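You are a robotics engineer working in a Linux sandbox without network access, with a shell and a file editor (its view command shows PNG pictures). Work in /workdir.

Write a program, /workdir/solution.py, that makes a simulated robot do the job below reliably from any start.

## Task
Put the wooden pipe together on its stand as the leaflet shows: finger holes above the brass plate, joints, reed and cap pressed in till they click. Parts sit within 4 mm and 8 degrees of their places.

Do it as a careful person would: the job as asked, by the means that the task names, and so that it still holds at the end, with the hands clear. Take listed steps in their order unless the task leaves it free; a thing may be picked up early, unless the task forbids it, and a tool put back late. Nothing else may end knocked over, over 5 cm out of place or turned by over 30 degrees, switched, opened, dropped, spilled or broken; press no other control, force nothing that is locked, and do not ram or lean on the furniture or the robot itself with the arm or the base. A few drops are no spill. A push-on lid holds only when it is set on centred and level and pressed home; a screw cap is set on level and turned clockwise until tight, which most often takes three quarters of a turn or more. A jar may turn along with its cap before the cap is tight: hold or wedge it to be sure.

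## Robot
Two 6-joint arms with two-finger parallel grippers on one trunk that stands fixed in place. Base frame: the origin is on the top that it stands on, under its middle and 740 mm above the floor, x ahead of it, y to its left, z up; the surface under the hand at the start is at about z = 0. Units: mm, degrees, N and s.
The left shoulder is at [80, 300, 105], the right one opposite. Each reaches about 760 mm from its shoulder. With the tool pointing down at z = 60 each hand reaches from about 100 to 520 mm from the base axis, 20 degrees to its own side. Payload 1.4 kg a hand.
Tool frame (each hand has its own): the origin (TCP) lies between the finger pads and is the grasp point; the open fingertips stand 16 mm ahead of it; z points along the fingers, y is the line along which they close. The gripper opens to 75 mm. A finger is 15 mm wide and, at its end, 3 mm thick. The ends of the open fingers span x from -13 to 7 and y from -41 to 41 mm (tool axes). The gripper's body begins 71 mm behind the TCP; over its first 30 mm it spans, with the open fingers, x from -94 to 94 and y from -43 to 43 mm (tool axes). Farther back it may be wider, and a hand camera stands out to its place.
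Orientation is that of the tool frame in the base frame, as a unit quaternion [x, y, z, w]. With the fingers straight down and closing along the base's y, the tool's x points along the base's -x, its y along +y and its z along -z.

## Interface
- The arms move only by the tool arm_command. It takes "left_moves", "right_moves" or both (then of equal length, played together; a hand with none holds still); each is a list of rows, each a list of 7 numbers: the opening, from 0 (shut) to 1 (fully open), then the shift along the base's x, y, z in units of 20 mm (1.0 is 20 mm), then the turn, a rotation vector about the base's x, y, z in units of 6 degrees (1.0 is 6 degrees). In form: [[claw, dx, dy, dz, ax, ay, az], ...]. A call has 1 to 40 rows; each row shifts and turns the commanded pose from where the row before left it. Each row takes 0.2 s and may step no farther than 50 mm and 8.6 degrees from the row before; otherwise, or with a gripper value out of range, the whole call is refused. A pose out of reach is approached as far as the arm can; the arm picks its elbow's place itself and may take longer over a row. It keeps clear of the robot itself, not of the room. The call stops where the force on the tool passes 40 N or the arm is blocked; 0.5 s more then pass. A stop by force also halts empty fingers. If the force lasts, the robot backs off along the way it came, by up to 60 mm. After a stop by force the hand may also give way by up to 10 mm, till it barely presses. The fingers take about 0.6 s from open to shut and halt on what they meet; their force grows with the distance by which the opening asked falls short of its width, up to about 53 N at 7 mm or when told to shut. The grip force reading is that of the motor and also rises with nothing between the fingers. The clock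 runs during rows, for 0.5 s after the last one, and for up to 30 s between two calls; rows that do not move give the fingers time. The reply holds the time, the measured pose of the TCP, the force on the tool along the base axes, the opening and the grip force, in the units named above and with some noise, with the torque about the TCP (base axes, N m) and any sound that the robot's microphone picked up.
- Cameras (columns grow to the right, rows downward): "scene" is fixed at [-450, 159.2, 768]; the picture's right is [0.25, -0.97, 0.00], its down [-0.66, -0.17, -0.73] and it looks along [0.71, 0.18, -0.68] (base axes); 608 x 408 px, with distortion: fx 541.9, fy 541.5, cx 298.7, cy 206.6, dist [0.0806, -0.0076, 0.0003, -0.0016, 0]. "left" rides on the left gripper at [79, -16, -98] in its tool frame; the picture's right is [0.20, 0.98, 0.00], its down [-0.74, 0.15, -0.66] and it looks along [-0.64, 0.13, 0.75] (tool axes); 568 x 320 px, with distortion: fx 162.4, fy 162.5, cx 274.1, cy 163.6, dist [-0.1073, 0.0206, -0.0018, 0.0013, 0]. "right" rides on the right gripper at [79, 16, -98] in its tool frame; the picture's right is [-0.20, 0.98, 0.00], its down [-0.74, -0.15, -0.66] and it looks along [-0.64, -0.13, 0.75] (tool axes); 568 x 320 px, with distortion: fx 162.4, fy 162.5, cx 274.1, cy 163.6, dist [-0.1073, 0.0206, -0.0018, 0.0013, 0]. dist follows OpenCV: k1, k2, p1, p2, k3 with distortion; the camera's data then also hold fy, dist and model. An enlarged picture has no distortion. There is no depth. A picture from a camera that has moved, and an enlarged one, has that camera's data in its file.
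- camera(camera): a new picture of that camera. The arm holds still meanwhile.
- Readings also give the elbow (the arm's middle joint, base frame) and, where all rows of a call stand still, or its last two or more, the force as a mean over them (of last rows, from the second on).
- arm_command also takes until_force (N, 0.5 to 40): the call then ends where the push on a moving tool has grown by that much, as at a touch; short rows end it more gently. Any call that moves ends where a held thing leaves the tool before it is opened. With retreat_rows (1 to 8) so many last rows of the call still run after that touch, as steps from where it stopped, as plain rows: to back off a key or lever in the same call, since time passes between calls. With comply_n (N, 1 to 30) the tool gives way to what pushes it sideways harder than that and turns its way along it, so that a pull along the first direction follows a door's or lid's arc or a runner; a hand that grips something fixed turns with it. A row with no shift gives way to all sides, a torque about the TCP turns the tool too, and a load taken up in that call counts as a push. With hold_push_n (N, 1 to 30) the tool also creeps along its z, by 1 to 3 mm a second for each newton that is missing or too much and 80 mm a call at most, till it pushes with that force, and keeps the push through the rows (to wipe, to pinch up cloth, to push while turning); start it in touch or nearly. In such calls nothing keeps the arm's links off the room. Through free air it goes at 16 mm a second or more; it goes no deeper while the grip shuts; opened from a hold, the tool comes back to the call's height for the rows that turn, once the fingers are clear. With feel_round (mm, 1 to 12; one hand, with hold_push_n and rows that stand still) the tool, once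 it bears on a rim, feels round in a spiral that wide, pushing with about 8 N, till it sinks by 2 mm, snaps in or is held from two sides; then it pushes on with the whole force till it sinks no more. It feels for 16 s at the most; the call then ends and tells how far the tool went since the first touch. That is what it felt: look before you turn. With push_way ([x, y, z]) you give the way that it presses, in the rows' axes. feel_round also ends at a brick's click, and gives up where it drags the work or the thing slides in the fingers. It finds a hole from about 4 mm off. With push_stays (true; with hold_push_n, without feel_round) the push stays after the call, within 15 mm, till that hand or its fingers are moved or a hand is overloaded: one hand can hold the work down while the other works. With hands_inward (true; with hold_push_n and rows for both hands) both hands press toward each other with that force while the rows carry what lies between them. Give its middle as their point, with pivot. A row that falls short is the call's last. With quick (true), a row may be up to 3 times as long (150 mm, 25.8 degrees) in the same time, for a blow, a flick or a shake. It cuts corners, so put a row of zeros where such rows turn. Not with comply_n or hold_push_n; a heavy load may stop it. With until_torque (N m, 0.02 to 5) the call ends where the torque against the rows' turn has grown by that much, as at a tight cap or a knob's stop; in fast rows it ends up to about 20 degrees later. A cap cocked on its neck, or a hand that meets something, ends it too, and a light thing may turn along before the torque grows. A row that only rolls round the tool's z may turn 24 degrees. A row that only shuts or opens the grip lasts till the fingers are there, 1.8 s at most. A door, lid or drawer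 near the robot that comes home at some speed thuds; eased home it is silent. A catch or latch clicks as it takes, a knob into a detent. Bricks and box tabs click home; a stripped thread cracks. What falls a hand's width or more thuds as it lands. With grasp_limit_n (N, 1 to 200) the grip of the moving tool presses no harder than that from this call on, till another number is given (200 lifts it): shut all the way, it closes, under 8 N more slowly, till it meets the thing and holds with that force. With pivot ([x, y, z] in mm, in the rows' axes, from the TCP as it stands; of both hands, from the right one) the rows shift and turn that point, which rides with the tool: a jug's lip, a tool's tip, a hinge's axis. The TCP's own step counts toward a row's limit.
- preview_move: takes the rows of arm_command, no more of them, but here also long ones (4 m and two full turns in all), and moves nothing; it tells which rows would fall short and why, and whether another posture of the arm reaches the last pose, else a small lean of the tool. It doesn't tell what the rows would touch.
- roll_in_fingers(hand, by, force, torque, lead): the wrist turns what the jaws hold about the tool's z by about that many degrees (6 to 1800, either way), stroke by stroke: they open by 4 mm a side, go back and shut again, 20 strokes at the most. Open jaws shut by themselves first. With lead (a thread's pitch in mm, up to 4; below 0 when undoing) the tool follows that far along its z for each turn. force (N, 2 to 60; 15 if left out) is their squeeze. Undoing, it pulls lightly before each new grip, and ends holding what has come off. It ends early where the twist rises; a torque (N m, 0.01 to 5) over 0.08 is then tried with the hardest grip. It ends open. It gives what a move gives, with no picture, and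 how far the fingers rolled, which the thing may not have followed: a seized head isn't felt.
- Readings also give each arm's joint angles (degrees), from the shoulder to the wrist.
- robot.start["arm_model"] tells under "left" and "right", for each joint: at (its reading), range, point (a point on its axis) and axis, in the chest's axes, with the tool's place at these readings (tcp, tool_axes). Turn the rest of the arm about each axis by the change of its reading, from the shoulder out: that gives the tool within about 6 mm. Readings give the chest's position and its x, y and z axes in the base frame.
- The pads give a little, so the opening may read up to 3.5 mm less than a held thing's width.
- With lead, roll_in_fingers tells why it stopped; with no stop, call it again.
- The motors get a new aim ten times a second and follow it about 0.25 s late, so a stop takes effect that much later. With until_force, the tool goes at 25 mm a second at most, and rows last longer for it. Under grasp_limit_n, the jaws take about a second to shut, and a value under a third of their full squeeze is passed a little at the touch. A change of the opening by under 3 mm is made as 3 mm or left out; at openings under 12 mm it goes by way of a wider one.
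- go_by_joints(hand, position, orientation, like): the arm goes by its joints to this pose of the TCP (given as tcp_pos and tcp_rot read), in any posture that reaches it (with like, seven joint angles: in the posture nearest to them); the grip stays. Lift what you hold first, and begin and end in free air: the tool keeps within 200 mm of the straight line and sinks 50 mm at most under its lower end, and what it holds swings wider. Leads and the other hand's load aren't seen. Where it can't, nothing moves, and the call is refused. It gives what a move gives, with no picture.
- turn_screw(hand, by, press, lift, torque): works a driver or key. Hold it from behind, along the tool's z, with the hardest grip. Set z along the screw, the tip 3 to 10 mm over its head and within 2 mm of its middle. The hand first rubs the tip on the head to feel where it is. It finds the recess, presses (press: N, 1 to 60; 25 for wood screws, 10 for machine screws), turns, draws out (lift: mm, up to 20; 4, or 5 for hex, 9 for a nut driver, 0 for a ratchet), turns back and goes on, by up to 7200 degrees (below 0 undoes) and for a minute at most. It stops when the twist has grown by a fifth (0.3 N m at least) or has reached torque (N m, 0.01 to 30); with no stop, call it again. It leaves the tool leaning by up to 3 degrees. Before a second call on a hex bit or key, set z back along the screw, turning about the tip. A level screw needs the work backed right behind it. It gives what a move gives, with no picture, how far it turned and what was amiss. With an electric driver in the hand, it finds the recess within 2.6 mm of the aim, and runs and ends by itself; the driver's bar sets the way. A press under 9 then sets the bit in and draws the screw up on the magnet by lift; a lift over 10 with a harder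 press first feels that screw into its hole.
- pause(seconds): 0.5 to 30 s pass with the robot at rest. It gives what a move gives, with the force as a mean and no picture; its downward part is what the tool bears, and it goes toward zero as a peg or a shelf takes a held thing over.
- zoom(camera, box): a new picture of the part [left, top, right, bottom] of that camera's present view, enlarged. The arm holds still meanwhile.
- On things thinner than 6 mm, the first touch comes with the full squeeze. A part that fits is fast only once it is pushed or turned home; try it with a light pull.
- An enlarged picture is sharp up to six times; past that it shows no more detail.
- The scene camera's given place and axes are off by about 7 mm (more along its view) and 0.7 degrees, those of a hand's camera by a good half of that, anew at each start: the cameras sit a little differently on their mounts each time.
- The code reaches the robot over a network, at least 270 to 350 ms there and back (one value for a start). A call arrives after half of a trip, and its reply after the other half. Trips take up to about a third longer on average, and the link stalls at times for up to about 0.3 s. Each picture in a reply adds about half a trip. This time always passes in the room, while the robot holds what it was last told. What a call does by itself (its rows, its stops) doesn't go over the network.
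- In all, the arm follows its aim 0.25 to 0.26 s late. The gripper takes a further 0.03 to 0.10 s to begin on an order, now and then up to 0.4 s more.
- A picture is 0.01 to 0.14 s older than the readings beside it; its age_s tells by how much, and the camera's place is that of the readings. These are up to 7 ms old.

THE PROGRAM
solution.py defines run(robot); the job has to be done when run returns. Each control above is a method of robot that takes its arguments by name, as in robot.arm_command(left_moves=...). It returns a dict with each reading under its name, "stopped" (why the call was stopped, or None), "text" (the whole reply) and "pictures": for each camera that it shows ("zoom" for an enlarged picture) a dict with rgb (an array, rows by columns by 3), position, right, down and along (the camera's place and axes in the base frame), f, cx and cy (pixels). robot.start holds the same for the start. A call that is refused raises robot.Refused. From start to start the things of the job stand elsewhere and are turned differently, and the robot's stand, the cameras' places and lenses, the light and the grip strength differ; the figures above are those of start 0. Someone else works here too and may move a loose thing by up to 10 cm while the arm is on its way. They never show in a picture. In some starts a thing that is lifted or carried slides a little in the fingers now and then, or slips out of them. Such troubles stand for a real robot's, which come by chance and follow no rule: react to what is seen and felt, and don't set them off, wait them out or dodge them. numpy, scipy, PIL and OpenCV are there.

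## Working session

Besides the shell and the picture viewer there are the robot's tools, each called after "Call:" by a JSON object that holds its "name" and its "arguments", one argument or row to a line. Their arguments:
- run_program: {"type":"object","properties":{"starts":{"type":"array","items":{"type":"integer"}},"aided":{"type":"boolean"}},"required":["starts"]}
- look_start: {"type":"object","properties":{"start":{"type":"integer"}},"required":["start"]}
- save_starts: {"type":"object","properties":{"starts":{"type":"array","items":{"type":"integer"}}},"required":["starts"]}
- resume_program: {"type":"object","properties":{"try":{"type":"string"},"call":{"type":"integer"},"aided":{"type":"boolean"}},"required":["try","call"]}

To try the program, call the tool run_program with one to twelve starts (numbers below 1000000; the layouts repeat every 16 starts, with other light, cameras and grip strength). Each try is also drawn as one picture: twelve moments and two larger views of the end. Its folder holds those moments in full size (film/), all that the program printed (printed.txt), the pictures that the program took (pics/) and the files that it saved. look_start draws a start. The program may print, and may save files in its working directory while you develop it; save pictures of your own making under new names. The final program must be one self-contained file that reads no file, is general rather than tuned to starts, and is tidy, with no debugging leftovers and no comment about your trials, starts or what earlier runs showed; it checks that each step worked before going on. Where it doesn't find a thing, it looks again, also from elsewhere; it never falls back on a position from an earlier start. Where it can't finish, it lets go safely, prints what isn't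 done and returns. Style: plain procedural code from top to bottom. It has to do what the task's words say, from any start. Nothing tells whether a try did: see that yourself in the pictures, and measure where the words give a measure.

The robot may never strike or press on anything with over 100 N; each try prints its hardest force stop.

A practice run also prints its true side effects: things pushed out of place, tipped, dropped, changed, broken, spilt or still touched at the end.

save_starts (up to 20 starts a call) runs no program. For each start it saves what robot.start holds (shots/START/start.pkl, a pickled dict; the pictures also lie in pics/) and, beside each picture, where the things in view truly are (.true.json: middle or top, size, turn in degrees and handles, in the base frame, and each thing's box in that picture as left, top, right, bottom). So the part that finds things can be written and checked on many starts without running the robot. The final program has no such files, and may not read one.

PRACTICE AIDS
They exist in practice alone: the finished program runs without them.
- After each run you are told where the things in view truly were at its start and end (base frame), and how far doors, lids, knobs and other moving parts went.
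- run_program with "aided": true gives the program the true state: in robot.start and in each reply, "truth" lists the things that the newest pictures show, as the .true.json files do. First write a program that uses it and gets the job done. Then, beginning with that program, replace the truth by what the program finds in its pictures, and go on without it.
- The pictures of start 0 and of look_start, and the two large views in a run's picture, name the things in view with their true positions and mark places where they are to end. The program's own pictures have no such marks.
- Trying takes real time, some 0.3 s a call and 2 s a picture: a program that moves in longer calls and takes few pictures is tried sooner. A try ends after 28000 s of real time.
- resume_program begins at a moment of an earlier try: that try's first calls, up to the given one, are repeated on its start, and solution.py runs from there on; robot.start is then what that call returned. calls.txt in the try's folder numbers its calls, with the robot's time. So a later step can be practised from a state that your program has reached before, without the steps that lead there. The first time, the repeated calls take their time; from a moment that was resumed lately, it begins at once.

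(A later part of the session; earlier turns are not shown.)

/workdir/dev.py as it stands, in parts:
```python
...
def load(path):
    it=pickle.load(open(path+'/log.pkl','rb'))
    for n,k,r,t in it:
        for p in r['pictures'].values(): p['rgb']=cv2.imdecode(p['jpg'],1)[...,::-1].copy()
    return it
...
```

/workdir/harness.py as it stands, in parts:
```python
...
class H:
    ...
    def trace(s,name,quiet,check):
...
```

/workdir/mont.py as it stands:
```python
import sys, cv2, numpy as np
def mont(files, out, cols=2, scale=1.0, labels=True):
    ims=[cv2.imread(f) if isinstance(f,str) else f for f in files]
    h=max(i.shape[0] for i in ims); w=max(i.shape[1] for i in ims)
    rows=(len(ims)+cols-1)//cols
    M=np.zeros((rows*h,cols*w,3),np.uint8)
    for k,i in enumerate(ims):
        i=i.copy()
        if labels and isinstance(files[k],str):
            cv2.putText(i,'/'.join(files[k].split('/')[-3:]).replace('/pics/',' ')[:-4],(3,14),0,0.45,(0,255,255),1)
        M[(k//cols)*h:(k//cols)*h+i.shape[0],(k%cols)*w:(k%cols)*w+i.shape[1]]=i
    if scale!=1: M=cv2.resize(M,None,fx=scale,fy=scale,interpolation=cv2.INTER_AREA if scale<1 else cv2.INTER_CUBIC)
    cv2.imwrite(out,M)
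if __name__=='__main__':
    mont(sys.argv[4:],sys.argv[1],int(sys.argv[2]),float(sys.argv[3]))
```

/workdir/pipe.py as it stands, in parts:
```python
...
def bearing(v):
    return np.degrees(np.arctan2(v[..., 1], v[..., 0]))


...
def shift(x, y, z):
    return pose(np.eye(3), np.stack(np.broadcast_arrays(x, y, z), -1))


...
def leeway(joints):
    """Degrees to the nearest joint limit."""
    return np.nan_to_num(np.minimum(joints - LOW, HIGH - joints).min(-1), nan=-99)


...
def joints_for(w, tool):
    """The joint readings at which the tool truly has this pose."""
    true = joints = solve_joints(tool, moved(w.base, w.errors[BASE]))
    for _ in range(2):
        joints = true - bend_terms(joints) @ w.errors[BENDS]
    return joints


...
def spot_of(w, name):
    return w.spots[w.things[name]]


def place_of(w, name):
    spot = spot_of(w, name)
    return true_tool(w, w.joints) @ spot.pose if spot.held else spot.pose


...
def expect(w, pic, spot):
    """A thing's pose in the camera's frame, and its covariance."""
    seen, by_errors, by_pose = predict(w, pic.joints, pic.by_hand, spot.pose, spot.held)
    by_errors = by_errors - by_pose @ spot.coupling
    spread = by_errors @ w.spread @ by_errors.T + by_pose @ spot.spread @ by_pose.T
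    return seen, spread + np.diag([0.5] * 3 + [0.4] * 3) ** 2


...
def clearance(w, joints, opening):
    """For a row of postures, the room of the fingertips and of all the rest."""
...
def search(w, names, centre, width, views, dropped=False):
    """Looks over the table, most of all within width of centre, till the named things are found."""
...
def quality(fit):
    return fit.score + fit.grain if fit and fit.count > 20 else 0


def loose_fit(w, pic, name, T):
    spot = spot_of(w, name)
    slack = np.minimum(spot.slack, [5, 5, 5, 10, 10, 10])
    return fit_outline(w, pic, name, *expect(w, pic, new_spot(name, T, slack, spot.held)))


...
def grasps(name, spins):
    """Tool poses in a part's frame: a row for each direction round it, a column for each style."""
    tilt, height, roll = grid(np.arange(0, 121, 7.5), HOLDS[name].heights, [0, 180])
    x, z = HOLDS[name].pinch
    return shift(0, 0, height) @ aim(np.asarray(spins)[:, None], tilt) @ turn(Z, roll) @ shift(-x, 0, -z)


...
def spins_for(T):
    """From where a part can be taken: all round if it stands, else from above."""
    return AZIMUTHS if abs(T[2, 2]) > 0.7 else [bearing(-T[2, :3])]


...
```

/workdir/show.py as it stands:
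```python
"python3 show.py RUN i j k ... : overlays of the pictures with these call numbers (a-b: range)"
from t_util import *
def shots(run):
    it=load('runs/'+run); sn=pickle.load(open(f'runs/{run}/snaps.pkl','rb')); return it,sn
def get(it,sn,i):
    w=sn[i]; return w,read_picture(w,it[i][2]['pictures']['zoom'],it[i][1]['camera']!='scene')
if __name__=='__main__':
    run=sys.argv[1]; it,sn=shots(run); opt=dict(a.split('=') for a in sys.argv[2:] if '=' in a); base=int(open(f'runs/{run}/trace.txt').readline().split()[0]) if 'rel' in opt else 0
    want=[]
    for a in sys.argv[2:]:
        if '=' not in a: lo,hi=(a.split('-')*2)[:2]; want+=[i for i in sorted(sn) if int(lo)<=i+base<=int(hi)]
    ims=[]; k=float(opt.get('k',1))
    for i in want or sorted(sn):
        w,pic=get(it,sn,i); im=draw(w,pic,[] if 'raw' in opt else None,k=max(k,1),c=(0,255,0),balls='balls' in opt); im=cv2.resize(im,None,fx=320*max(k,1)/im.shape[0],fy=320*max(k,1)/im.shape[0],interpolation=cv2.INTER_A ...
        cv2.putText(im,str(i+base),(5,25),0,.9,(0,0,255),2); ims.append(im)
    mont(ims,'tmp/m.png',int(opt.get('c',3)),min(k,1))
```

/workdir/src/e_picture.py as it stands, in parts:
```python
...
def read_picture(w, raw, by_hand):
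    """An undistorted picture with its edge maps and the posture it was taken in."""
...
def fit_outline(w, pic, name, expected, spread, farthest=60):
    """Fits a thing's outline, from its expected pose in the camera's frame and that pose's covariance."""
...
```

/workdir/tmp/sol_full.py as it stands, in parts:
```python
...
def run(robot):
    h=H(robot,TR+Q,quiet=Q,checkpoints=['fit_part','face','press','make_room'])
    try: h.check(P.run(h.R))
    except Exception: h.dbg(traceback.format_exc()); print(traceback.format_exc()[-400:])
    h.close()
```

View /workdir/tmp/m.png

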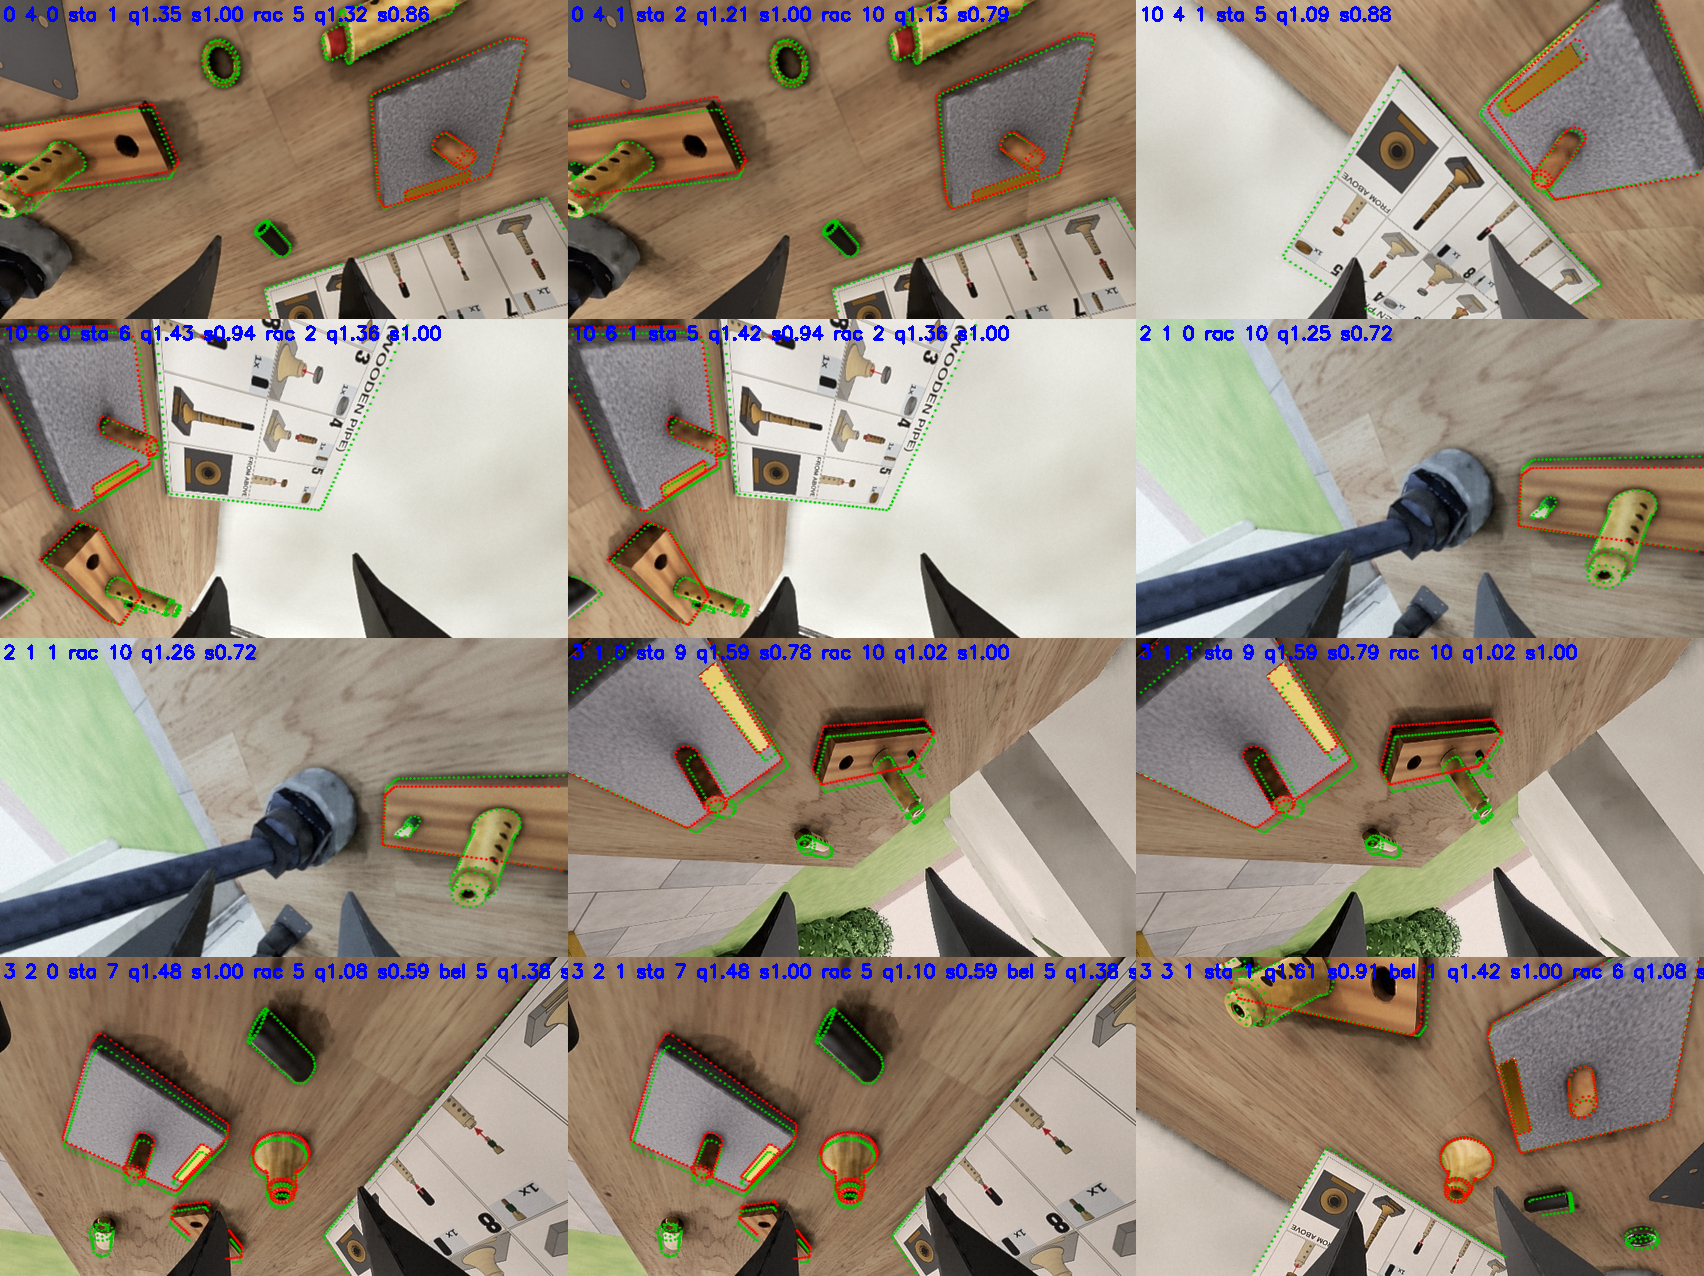

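View /workdir/tmp/a.png

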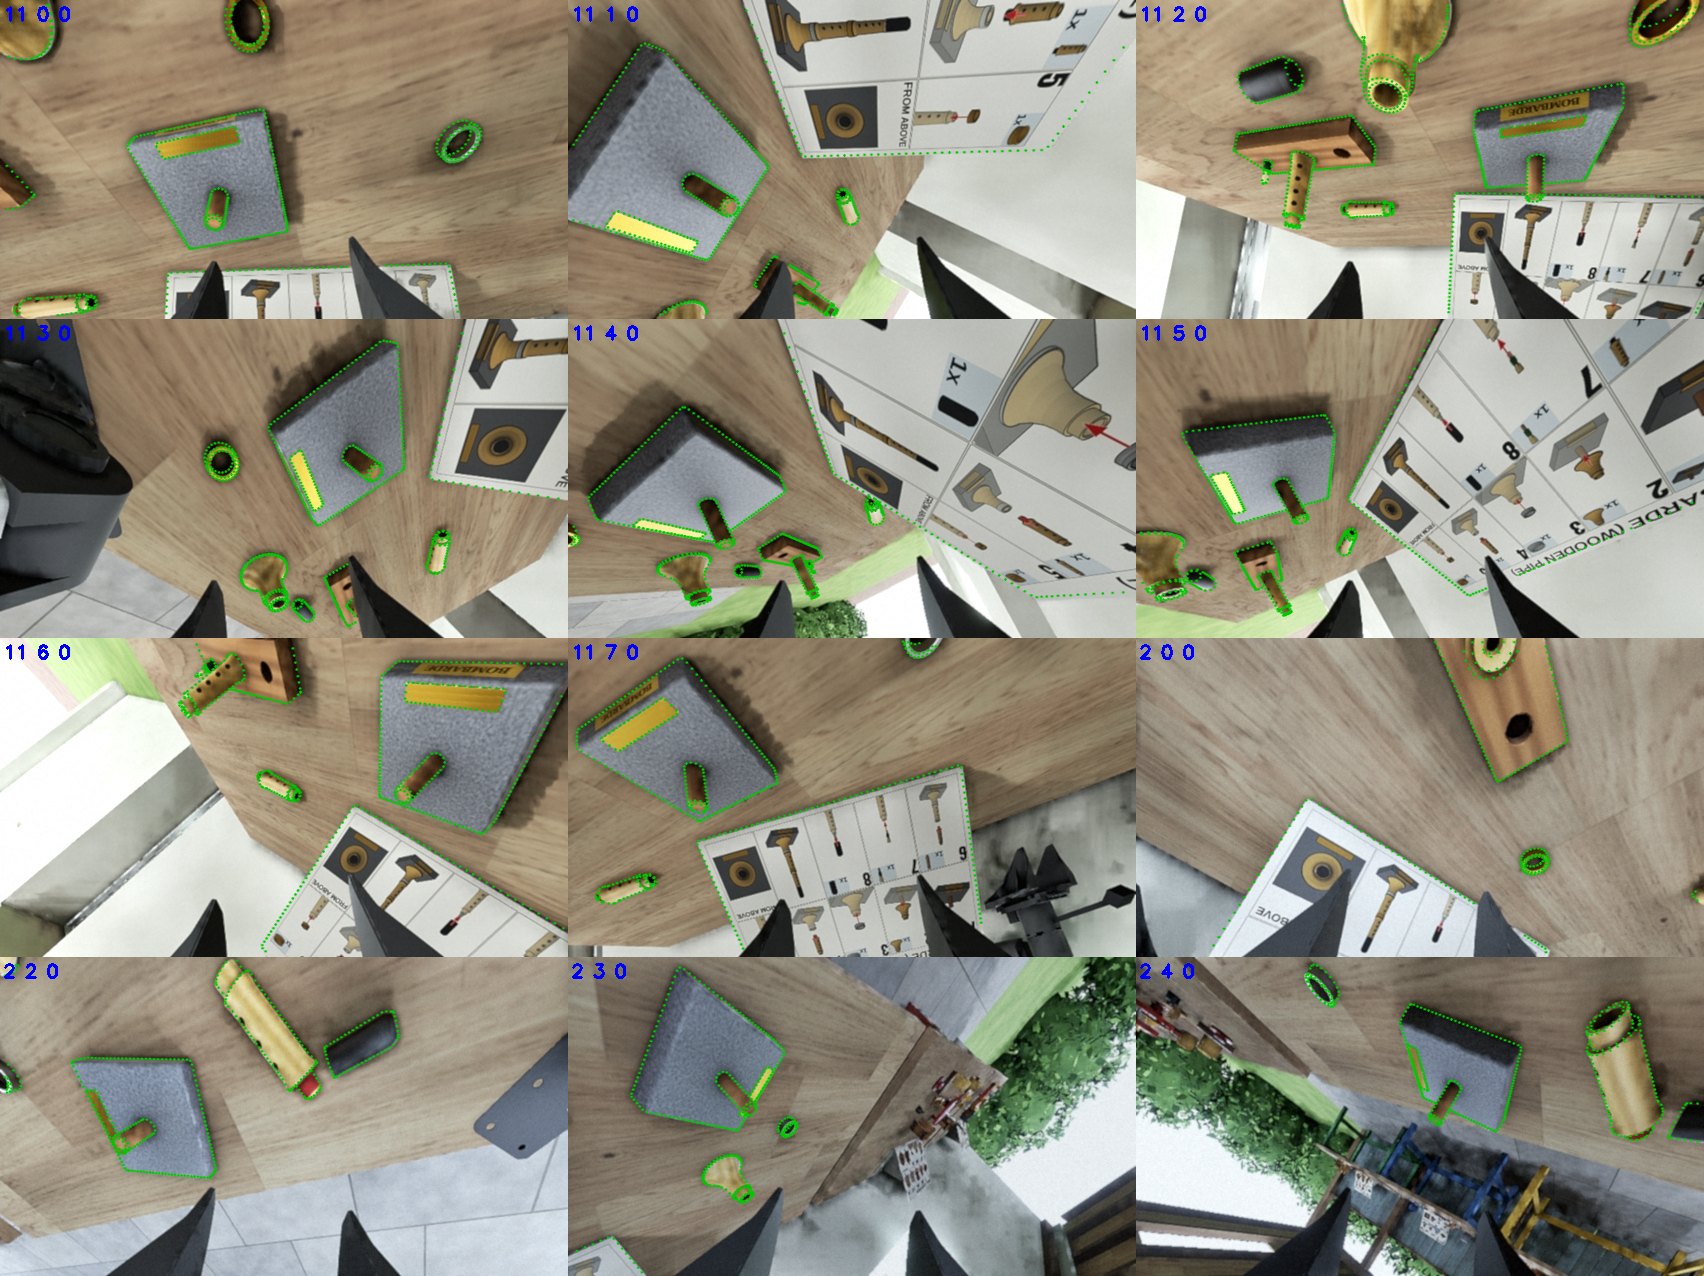

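```bash
cd /workdir && awk '$1>=50 && $1<=92' runs/013_start4/trace.txt | grep -v "go_look" | cut -c1-140 | head -50; python3 - <<'E'
from t_util import *
import glob
w=pickle.load(open('runs/013_start9/w_734.pkl','rb')); T=place_of(w,'cap'); g=grasps('cap',spins_for(T))[0]; tools=T@g
J=joints_for(w,np.array([tools,tools@shift(0,0,-45),shift(0,0,40)@tools])); pl=leeway(J).min(0)
print(T[:3,3],bearing(T[:3,2]))
trial=w
for k in range(len(g)):
    if k%4<2 and k>=24:
        c=np.array(clearance(w,np.nan_to_num(J[:,k]),40)).min(1); print(k//4*7.5,k%2*180,J[0,k],'play %.0f'%pl[k],c)
E
```

```text
  50   90.8     recheck slim joint hand 1.37 1.39 175 surprise 5.47 [ 0.2  0.4  0.1 -0.1  0.0  0.0]
  50   90.8     holes slim joint 6 0.96 0.37 4
  50   90.8     holes at 6.69 yaw -129.26 stand -48.39
  50   90.8    -> True
  50   90.8   inspect(reed)
  52   94.0       travel([-47.6  -7.8 111.8  69.3  -2.5  22.5]) -> True
  53   94.0     recheck reed hand 0.87 0.88 199 surprise 5.33 [ 0.6  0.8 -0.0  0.0 -0.4  3.3]
  55   96.9       travel([-71.8 -10.0 118.2  61.2  -4.1 -10.2]) -> True
  56   96.9     recheck reed hand 1.09 1.15 156 surprise 2.03 [ 0.1  0.3  0.1  0.0  0.1 -0.1]
  56   96.9     twins reed 2.52 2.29 1.74 1.06 2.03 2.36
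  56   96.9    -> True
  56   96.9   search({..},[284.5 392.2   0.0],300,20)
  56   96.9    -> True
  56   96.9   search({..},[284.5 392.2   0.0],300,20)
  56   96.9    -> True
  56   96.9  -> 
  56   96.9 CHECKPOINT 56 make_room
  56   96.9 make_room()
  56   96.9 CHECKPOINT 56 fit_part
  56   96.9 fit_part(bell)
  56   96.9   fetch(bell)
  56   96.9     locate(bell)
  56   96.9       inspect(bell)
  58  105.9           travel([44.0  9.4 93.5 32.7  3.2 66.9]) -> True
  59  105.9         recheck bell hand 1.41 1.30 318 surprise 6.14 [-0.1 -0.2 -0.1 -0.1 -0.0  0.0]
  61  111.5           travel([ 44.9  18.9  87.2  34.3   1.5 -30.3]) -> True
  62  111.5         recheck bell hand FAIL 0.13 0.13 337
  62  111.5        -> True
  62  111.5      -> True
  62  111.5     plan bell -3.21 pick -1.58 put -1.62 spin 50 az 90 tilt 15.00 roll 0 h 42 feasible 166 303
  62  111.5     bring(bell,<ns>)
  62  111.5       take(bell,T[-2.1 -2.5 46.3])
  65  117.0         travel([44.0 34.6 65.7 63.1 -0.6 -1.6]) -> True
  66  117.0         recheck bell hand FAIL 0.05 0.19 381
  67  117.0         recheck bell scene FAIL 0.06 -0.01 150
  67  117.0        -> False
  67  117.0     locate(bell)
  67  117.0       inspect(bell)
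  69  121.8           travel([48.2 37.2 62.5 56.6  1.7 43.8]) -> True
  70  121.8         recheck bell hand FAIL 0.04 0.18 312
  72  126.1           travel([ 41.7  37.3  56.3  59.4   8.2 -17.2]) -> True
  73  126.1         recheck bell hand FAIL 0.06 0.11 352
  73  126.1        -> False
  73  126.1       search([bell],[396.4 615.9  31.9],120,14,dropped=False)
  75  131.7           travel([36.6 34.9 48.5 81.8  2.8 73.1]) -> True
  76  131.7         observe(<pic>) -> [cap,narrow ferrule]
  76  131.7         seek bell 2.04 0.80 0.70 0.77 1.00 T[395.4 562.1   0.0]
  76  131.7        -> True
  76  131.7       inspect(bell)
  78  135.2           travel([40.4 34.1 56.8 79.3  3.5 51.0]) -> True
[  -0.4 -113.3   11.6] -39.00193444916235
45.0 0 [ 43.5 -18.1 167.0  40.0 -47.1  83.3] play 8 [ -0.0 -23.7]
45.0 180 [ 74.6 -41.0 161.1  39.4 -43.0 -54.4] play 14 [-1.4 -4.0]
52.5 0 [ 50.6 -27.6 165.6  43.8 -40.1  93.4] play 9 [ -0.3 -14.0]
52.5 180 [ 83.3 -38.6 158.0  39.8 -33.6 -47.6] play 17 [-1.5  9.7]
60.0 0 [ 59.1 -33.2 163.3  46.9 -32.3 103.1] play 12 [-0.4 -0.9]
60.0 180 [ 90.9 -34.2 154.4  41.0 -25.2 -42.2] play 21 [-1.4 12.1]
67.5 0 [ 68.2 -35.3 160.4  49.5 -24.0 112.3] play 6 [-0.4 -0.8]
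67.5 180 [ 97.3 -28.6 150.4  42.9 -17.9 -37.6] play 25 [-1.2  3.0]
75.0 0 [ 77.2 -34.2 157.0  52.1 -16.0 120.8] play -3 [-0.2  0.4]
75.0 180 [102.6 -22.2 146.3  45.5 -11.9 -33.6] play 29 [-0.7 -4.6]
82.5 0 [ 85.6 -30.7 153.1  54.9  -8.8 128.6] play -11 [ 0.2  4.8]
82.5 180 [106.9 -15.3 141.9  48.7  -6.8 -30.0] play 27 [ -0.1 -10.4]
90.0 0 [ 92.9 -25.6 149.0  58.3  -2.6 135.7] play -18 [ 0.6  2.0]
90.0 180 [110.4  -8.3 137.4  52.3  -2.7 -26.8] play 24 [  0.7 -24.6]
97.5 0 [ 99.0 -19.5 144.6  62.1   2.4 142.0] play -25 [-0.1  2.0]
97.5 180 [113.2  -1.2 132.9  56.4   0.8 -23.8] play 20 [  0.1 -31.5]
105.0 0 [104.0 -12.8 140.1  66.4   6.3 147.7] play -32 [-0.7 -3.7]
105.0 180 [115.5   6.0 128.3  60.8   3.7 -21.0] play 16 [ -0.2 -39.8]
112.5 0 [108.0  -5.8 135.5  71.1   9.3 152.8] play -37 [ -1.2 -26.5]
112.5 180 [117.3  13.1 123.7  65.4   6.1 -18.4] play 12 [ -0.4 -35.7]
120.0 0 [ 111.3    1.4  130.8   76.0   11.6  157.4] play -42 [ -1.4 -45.5]
120.0 180 [118.7  20.2 119.2  70.1   8.2 -15.9] play 7 [ -0.4 -27.8]
```

```bash
cd /workdir && cat > t_tone.py <<'E'
from show import *
import glob,re
from multiprocessing import Pool
MAPS={'lin':lambda v:v,'sqrt':lambda v:24*np.sqrt(v+10),'sqrt30':lambda v:30*np.sqrt(v+10),'log':lambda v:170*np.log(v+40)}
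def work(run):
    L=[(int(l.split()[0]),re.search('recheck (.*) (hand|scene)',l).group(1)) for l in open(run+'/trace.txt') if ' recheck ' in l][::2]
    it,sn=shots(run[5:]); out=[]; rng=np.random.default_rng(0)
    for i,name in L:
        if i not in sn or name not in sn[i].things: continue
        w=sn[i]; raw=it[i][2]['pictures']['zoom']; hand=it[i][1]['camera']!='scene'
        same=[j for j,n in L if n!=name and j in sn and (it[j][1]['camera']!='scene')==hand]
        if not same: continue
        other=it[rng.choice(same)][2]['pictures']['zoom']['rgb'][::-1,::-1]; row=[]
        for m in MAPS.values():
            for rgb in(raw['rgb'],other):
                pic=read_picture(w,{**raw,'rgb':m(rgb.astype(np.float32))},hand); f=fit_outline(w,pic,name,*expect(w,pic,spot_of(w,name))); g=loose_fit(w,pic,name,spot_of(w,name).pose); row.append(max(quality(f),quality(g)))
        if min(row)>0: out.append((name,hand,row))
    return out
if __name__=='__main__':
    with Pool(2) as p: R=sum(p.map(work,[r for r in sorted(glob.glob('runs/013_*')) if r[-2:] in('t0','t2','t3','t5','t7','10','11','t6')]),[])
    np.set_printoptions(precision=2)
    for name in list(STEPS)+['stand']:
        a=np.array([r[2] for r in R if r[0]==name and r[1]])
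        if len(a): print('%-14s %3d'%(name,len(a)),*['| %s T%s F%s'%(k,np.percentile(a[:,2*j],[2,10,50]),np.percentile(a[:,2*j+1],[90,99])) for j,k in enumerate(MAPS)])
E
OMP_NUM_THREADS=1 timeout 570 python3 t_tone.py
```

```text
bell            54 | lin T[ 1.15  1.26  1.38] F[ 0.37  0.44] | sqrt T[ 1.14  1.25  1.39] F[ 0.36  0.44] | sqrt30 T[ 1.19  1.31  1.45] F[ 0.40  0.54] | log T[ 1.10  1.26  1.39] F[ 0.38  0.53]
wide ferrule    53 | lin T[ 1.35  1.39  1.52] F[ 0.33  0.44] | sqrt T[ 1.42  1.47  1.55] F[ 0.35  0.56] | sqrt30 T[ 1.49  1.53  1.62] F[ 0.37  0.61] | log T[ 1.43  1.48  1.56] F[ 0.35  0.61]
thick joint    109 | lin T[ 1.12  1.21  1.40] F[ 0.42  0.61] | sqrt T[ 1.16  1.23  1.39] F[ 0.46  0.62] | sqrt30 T[ 1.21  1.28  1.44] F[ 0.48  0.65] | log T[ 1.15  1.22  1.39] F[ 0.46  0.64]
narrow ferrule  55 | lin T[ 1.35  1.49  1.61] F[ 0.41  0.53] | sqrt T[ 1.45  1.54  1.66] F[ 0.42  0.60] | sqrt30 T[ 1.50  1.59  1.71] F[ 0.48  0.65] | log T[ 1.48  1.57  1.68] F[ 0.45  0.61]
slim joint      97 | lin T[ 1.01  1.15  1.33] F[ 0.49  0.69] | sqrt T[ 1.05  1.14  1.30] F[ 0.52  0.69] | sqrt30 T[ 1.11  1.20  1.36] F[ 0.54  0.73] | log T[ 1.03  1.12  1.29] F[ 0.53  0.70]
reed            53 | lin T[ 0.62  1.03  1.46] F[ 0.55  0.91] | sqrt T[ 0.63  1.10  1.46] F[ 0.60  0.92] | sqrt30 T[ 0.64  1.14  1.51] F[ 0.64  0.94] | log T[ 0.63  1.13  1.45] F[ 0.64  0.86]
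cap             68 | lin T[ 0.78  0.92  1.35] F[ 0.48  0.63] | sqrt T[ 1.07  1.11  1.45] F[ 0.53  0.66] | sqrt30 T[ 1.14  1.19  1.49] F[ 0.53  0.71] | log T[ 1.14  1.19  1.48] F[ 0.53  0.69]
stand            6 | lin T[ 1.50  1.52  1.57] F[ 0.28  0.31] | sqrt T[ 1.50  1.53  1.61] F[ 0.30  0.36] | sqrt30 T[ 1.55  1.57  1.65] F[ 0.34  0.40] | log T[ 1.49  1.52  1.60] F[ 0.30  0.35]
```

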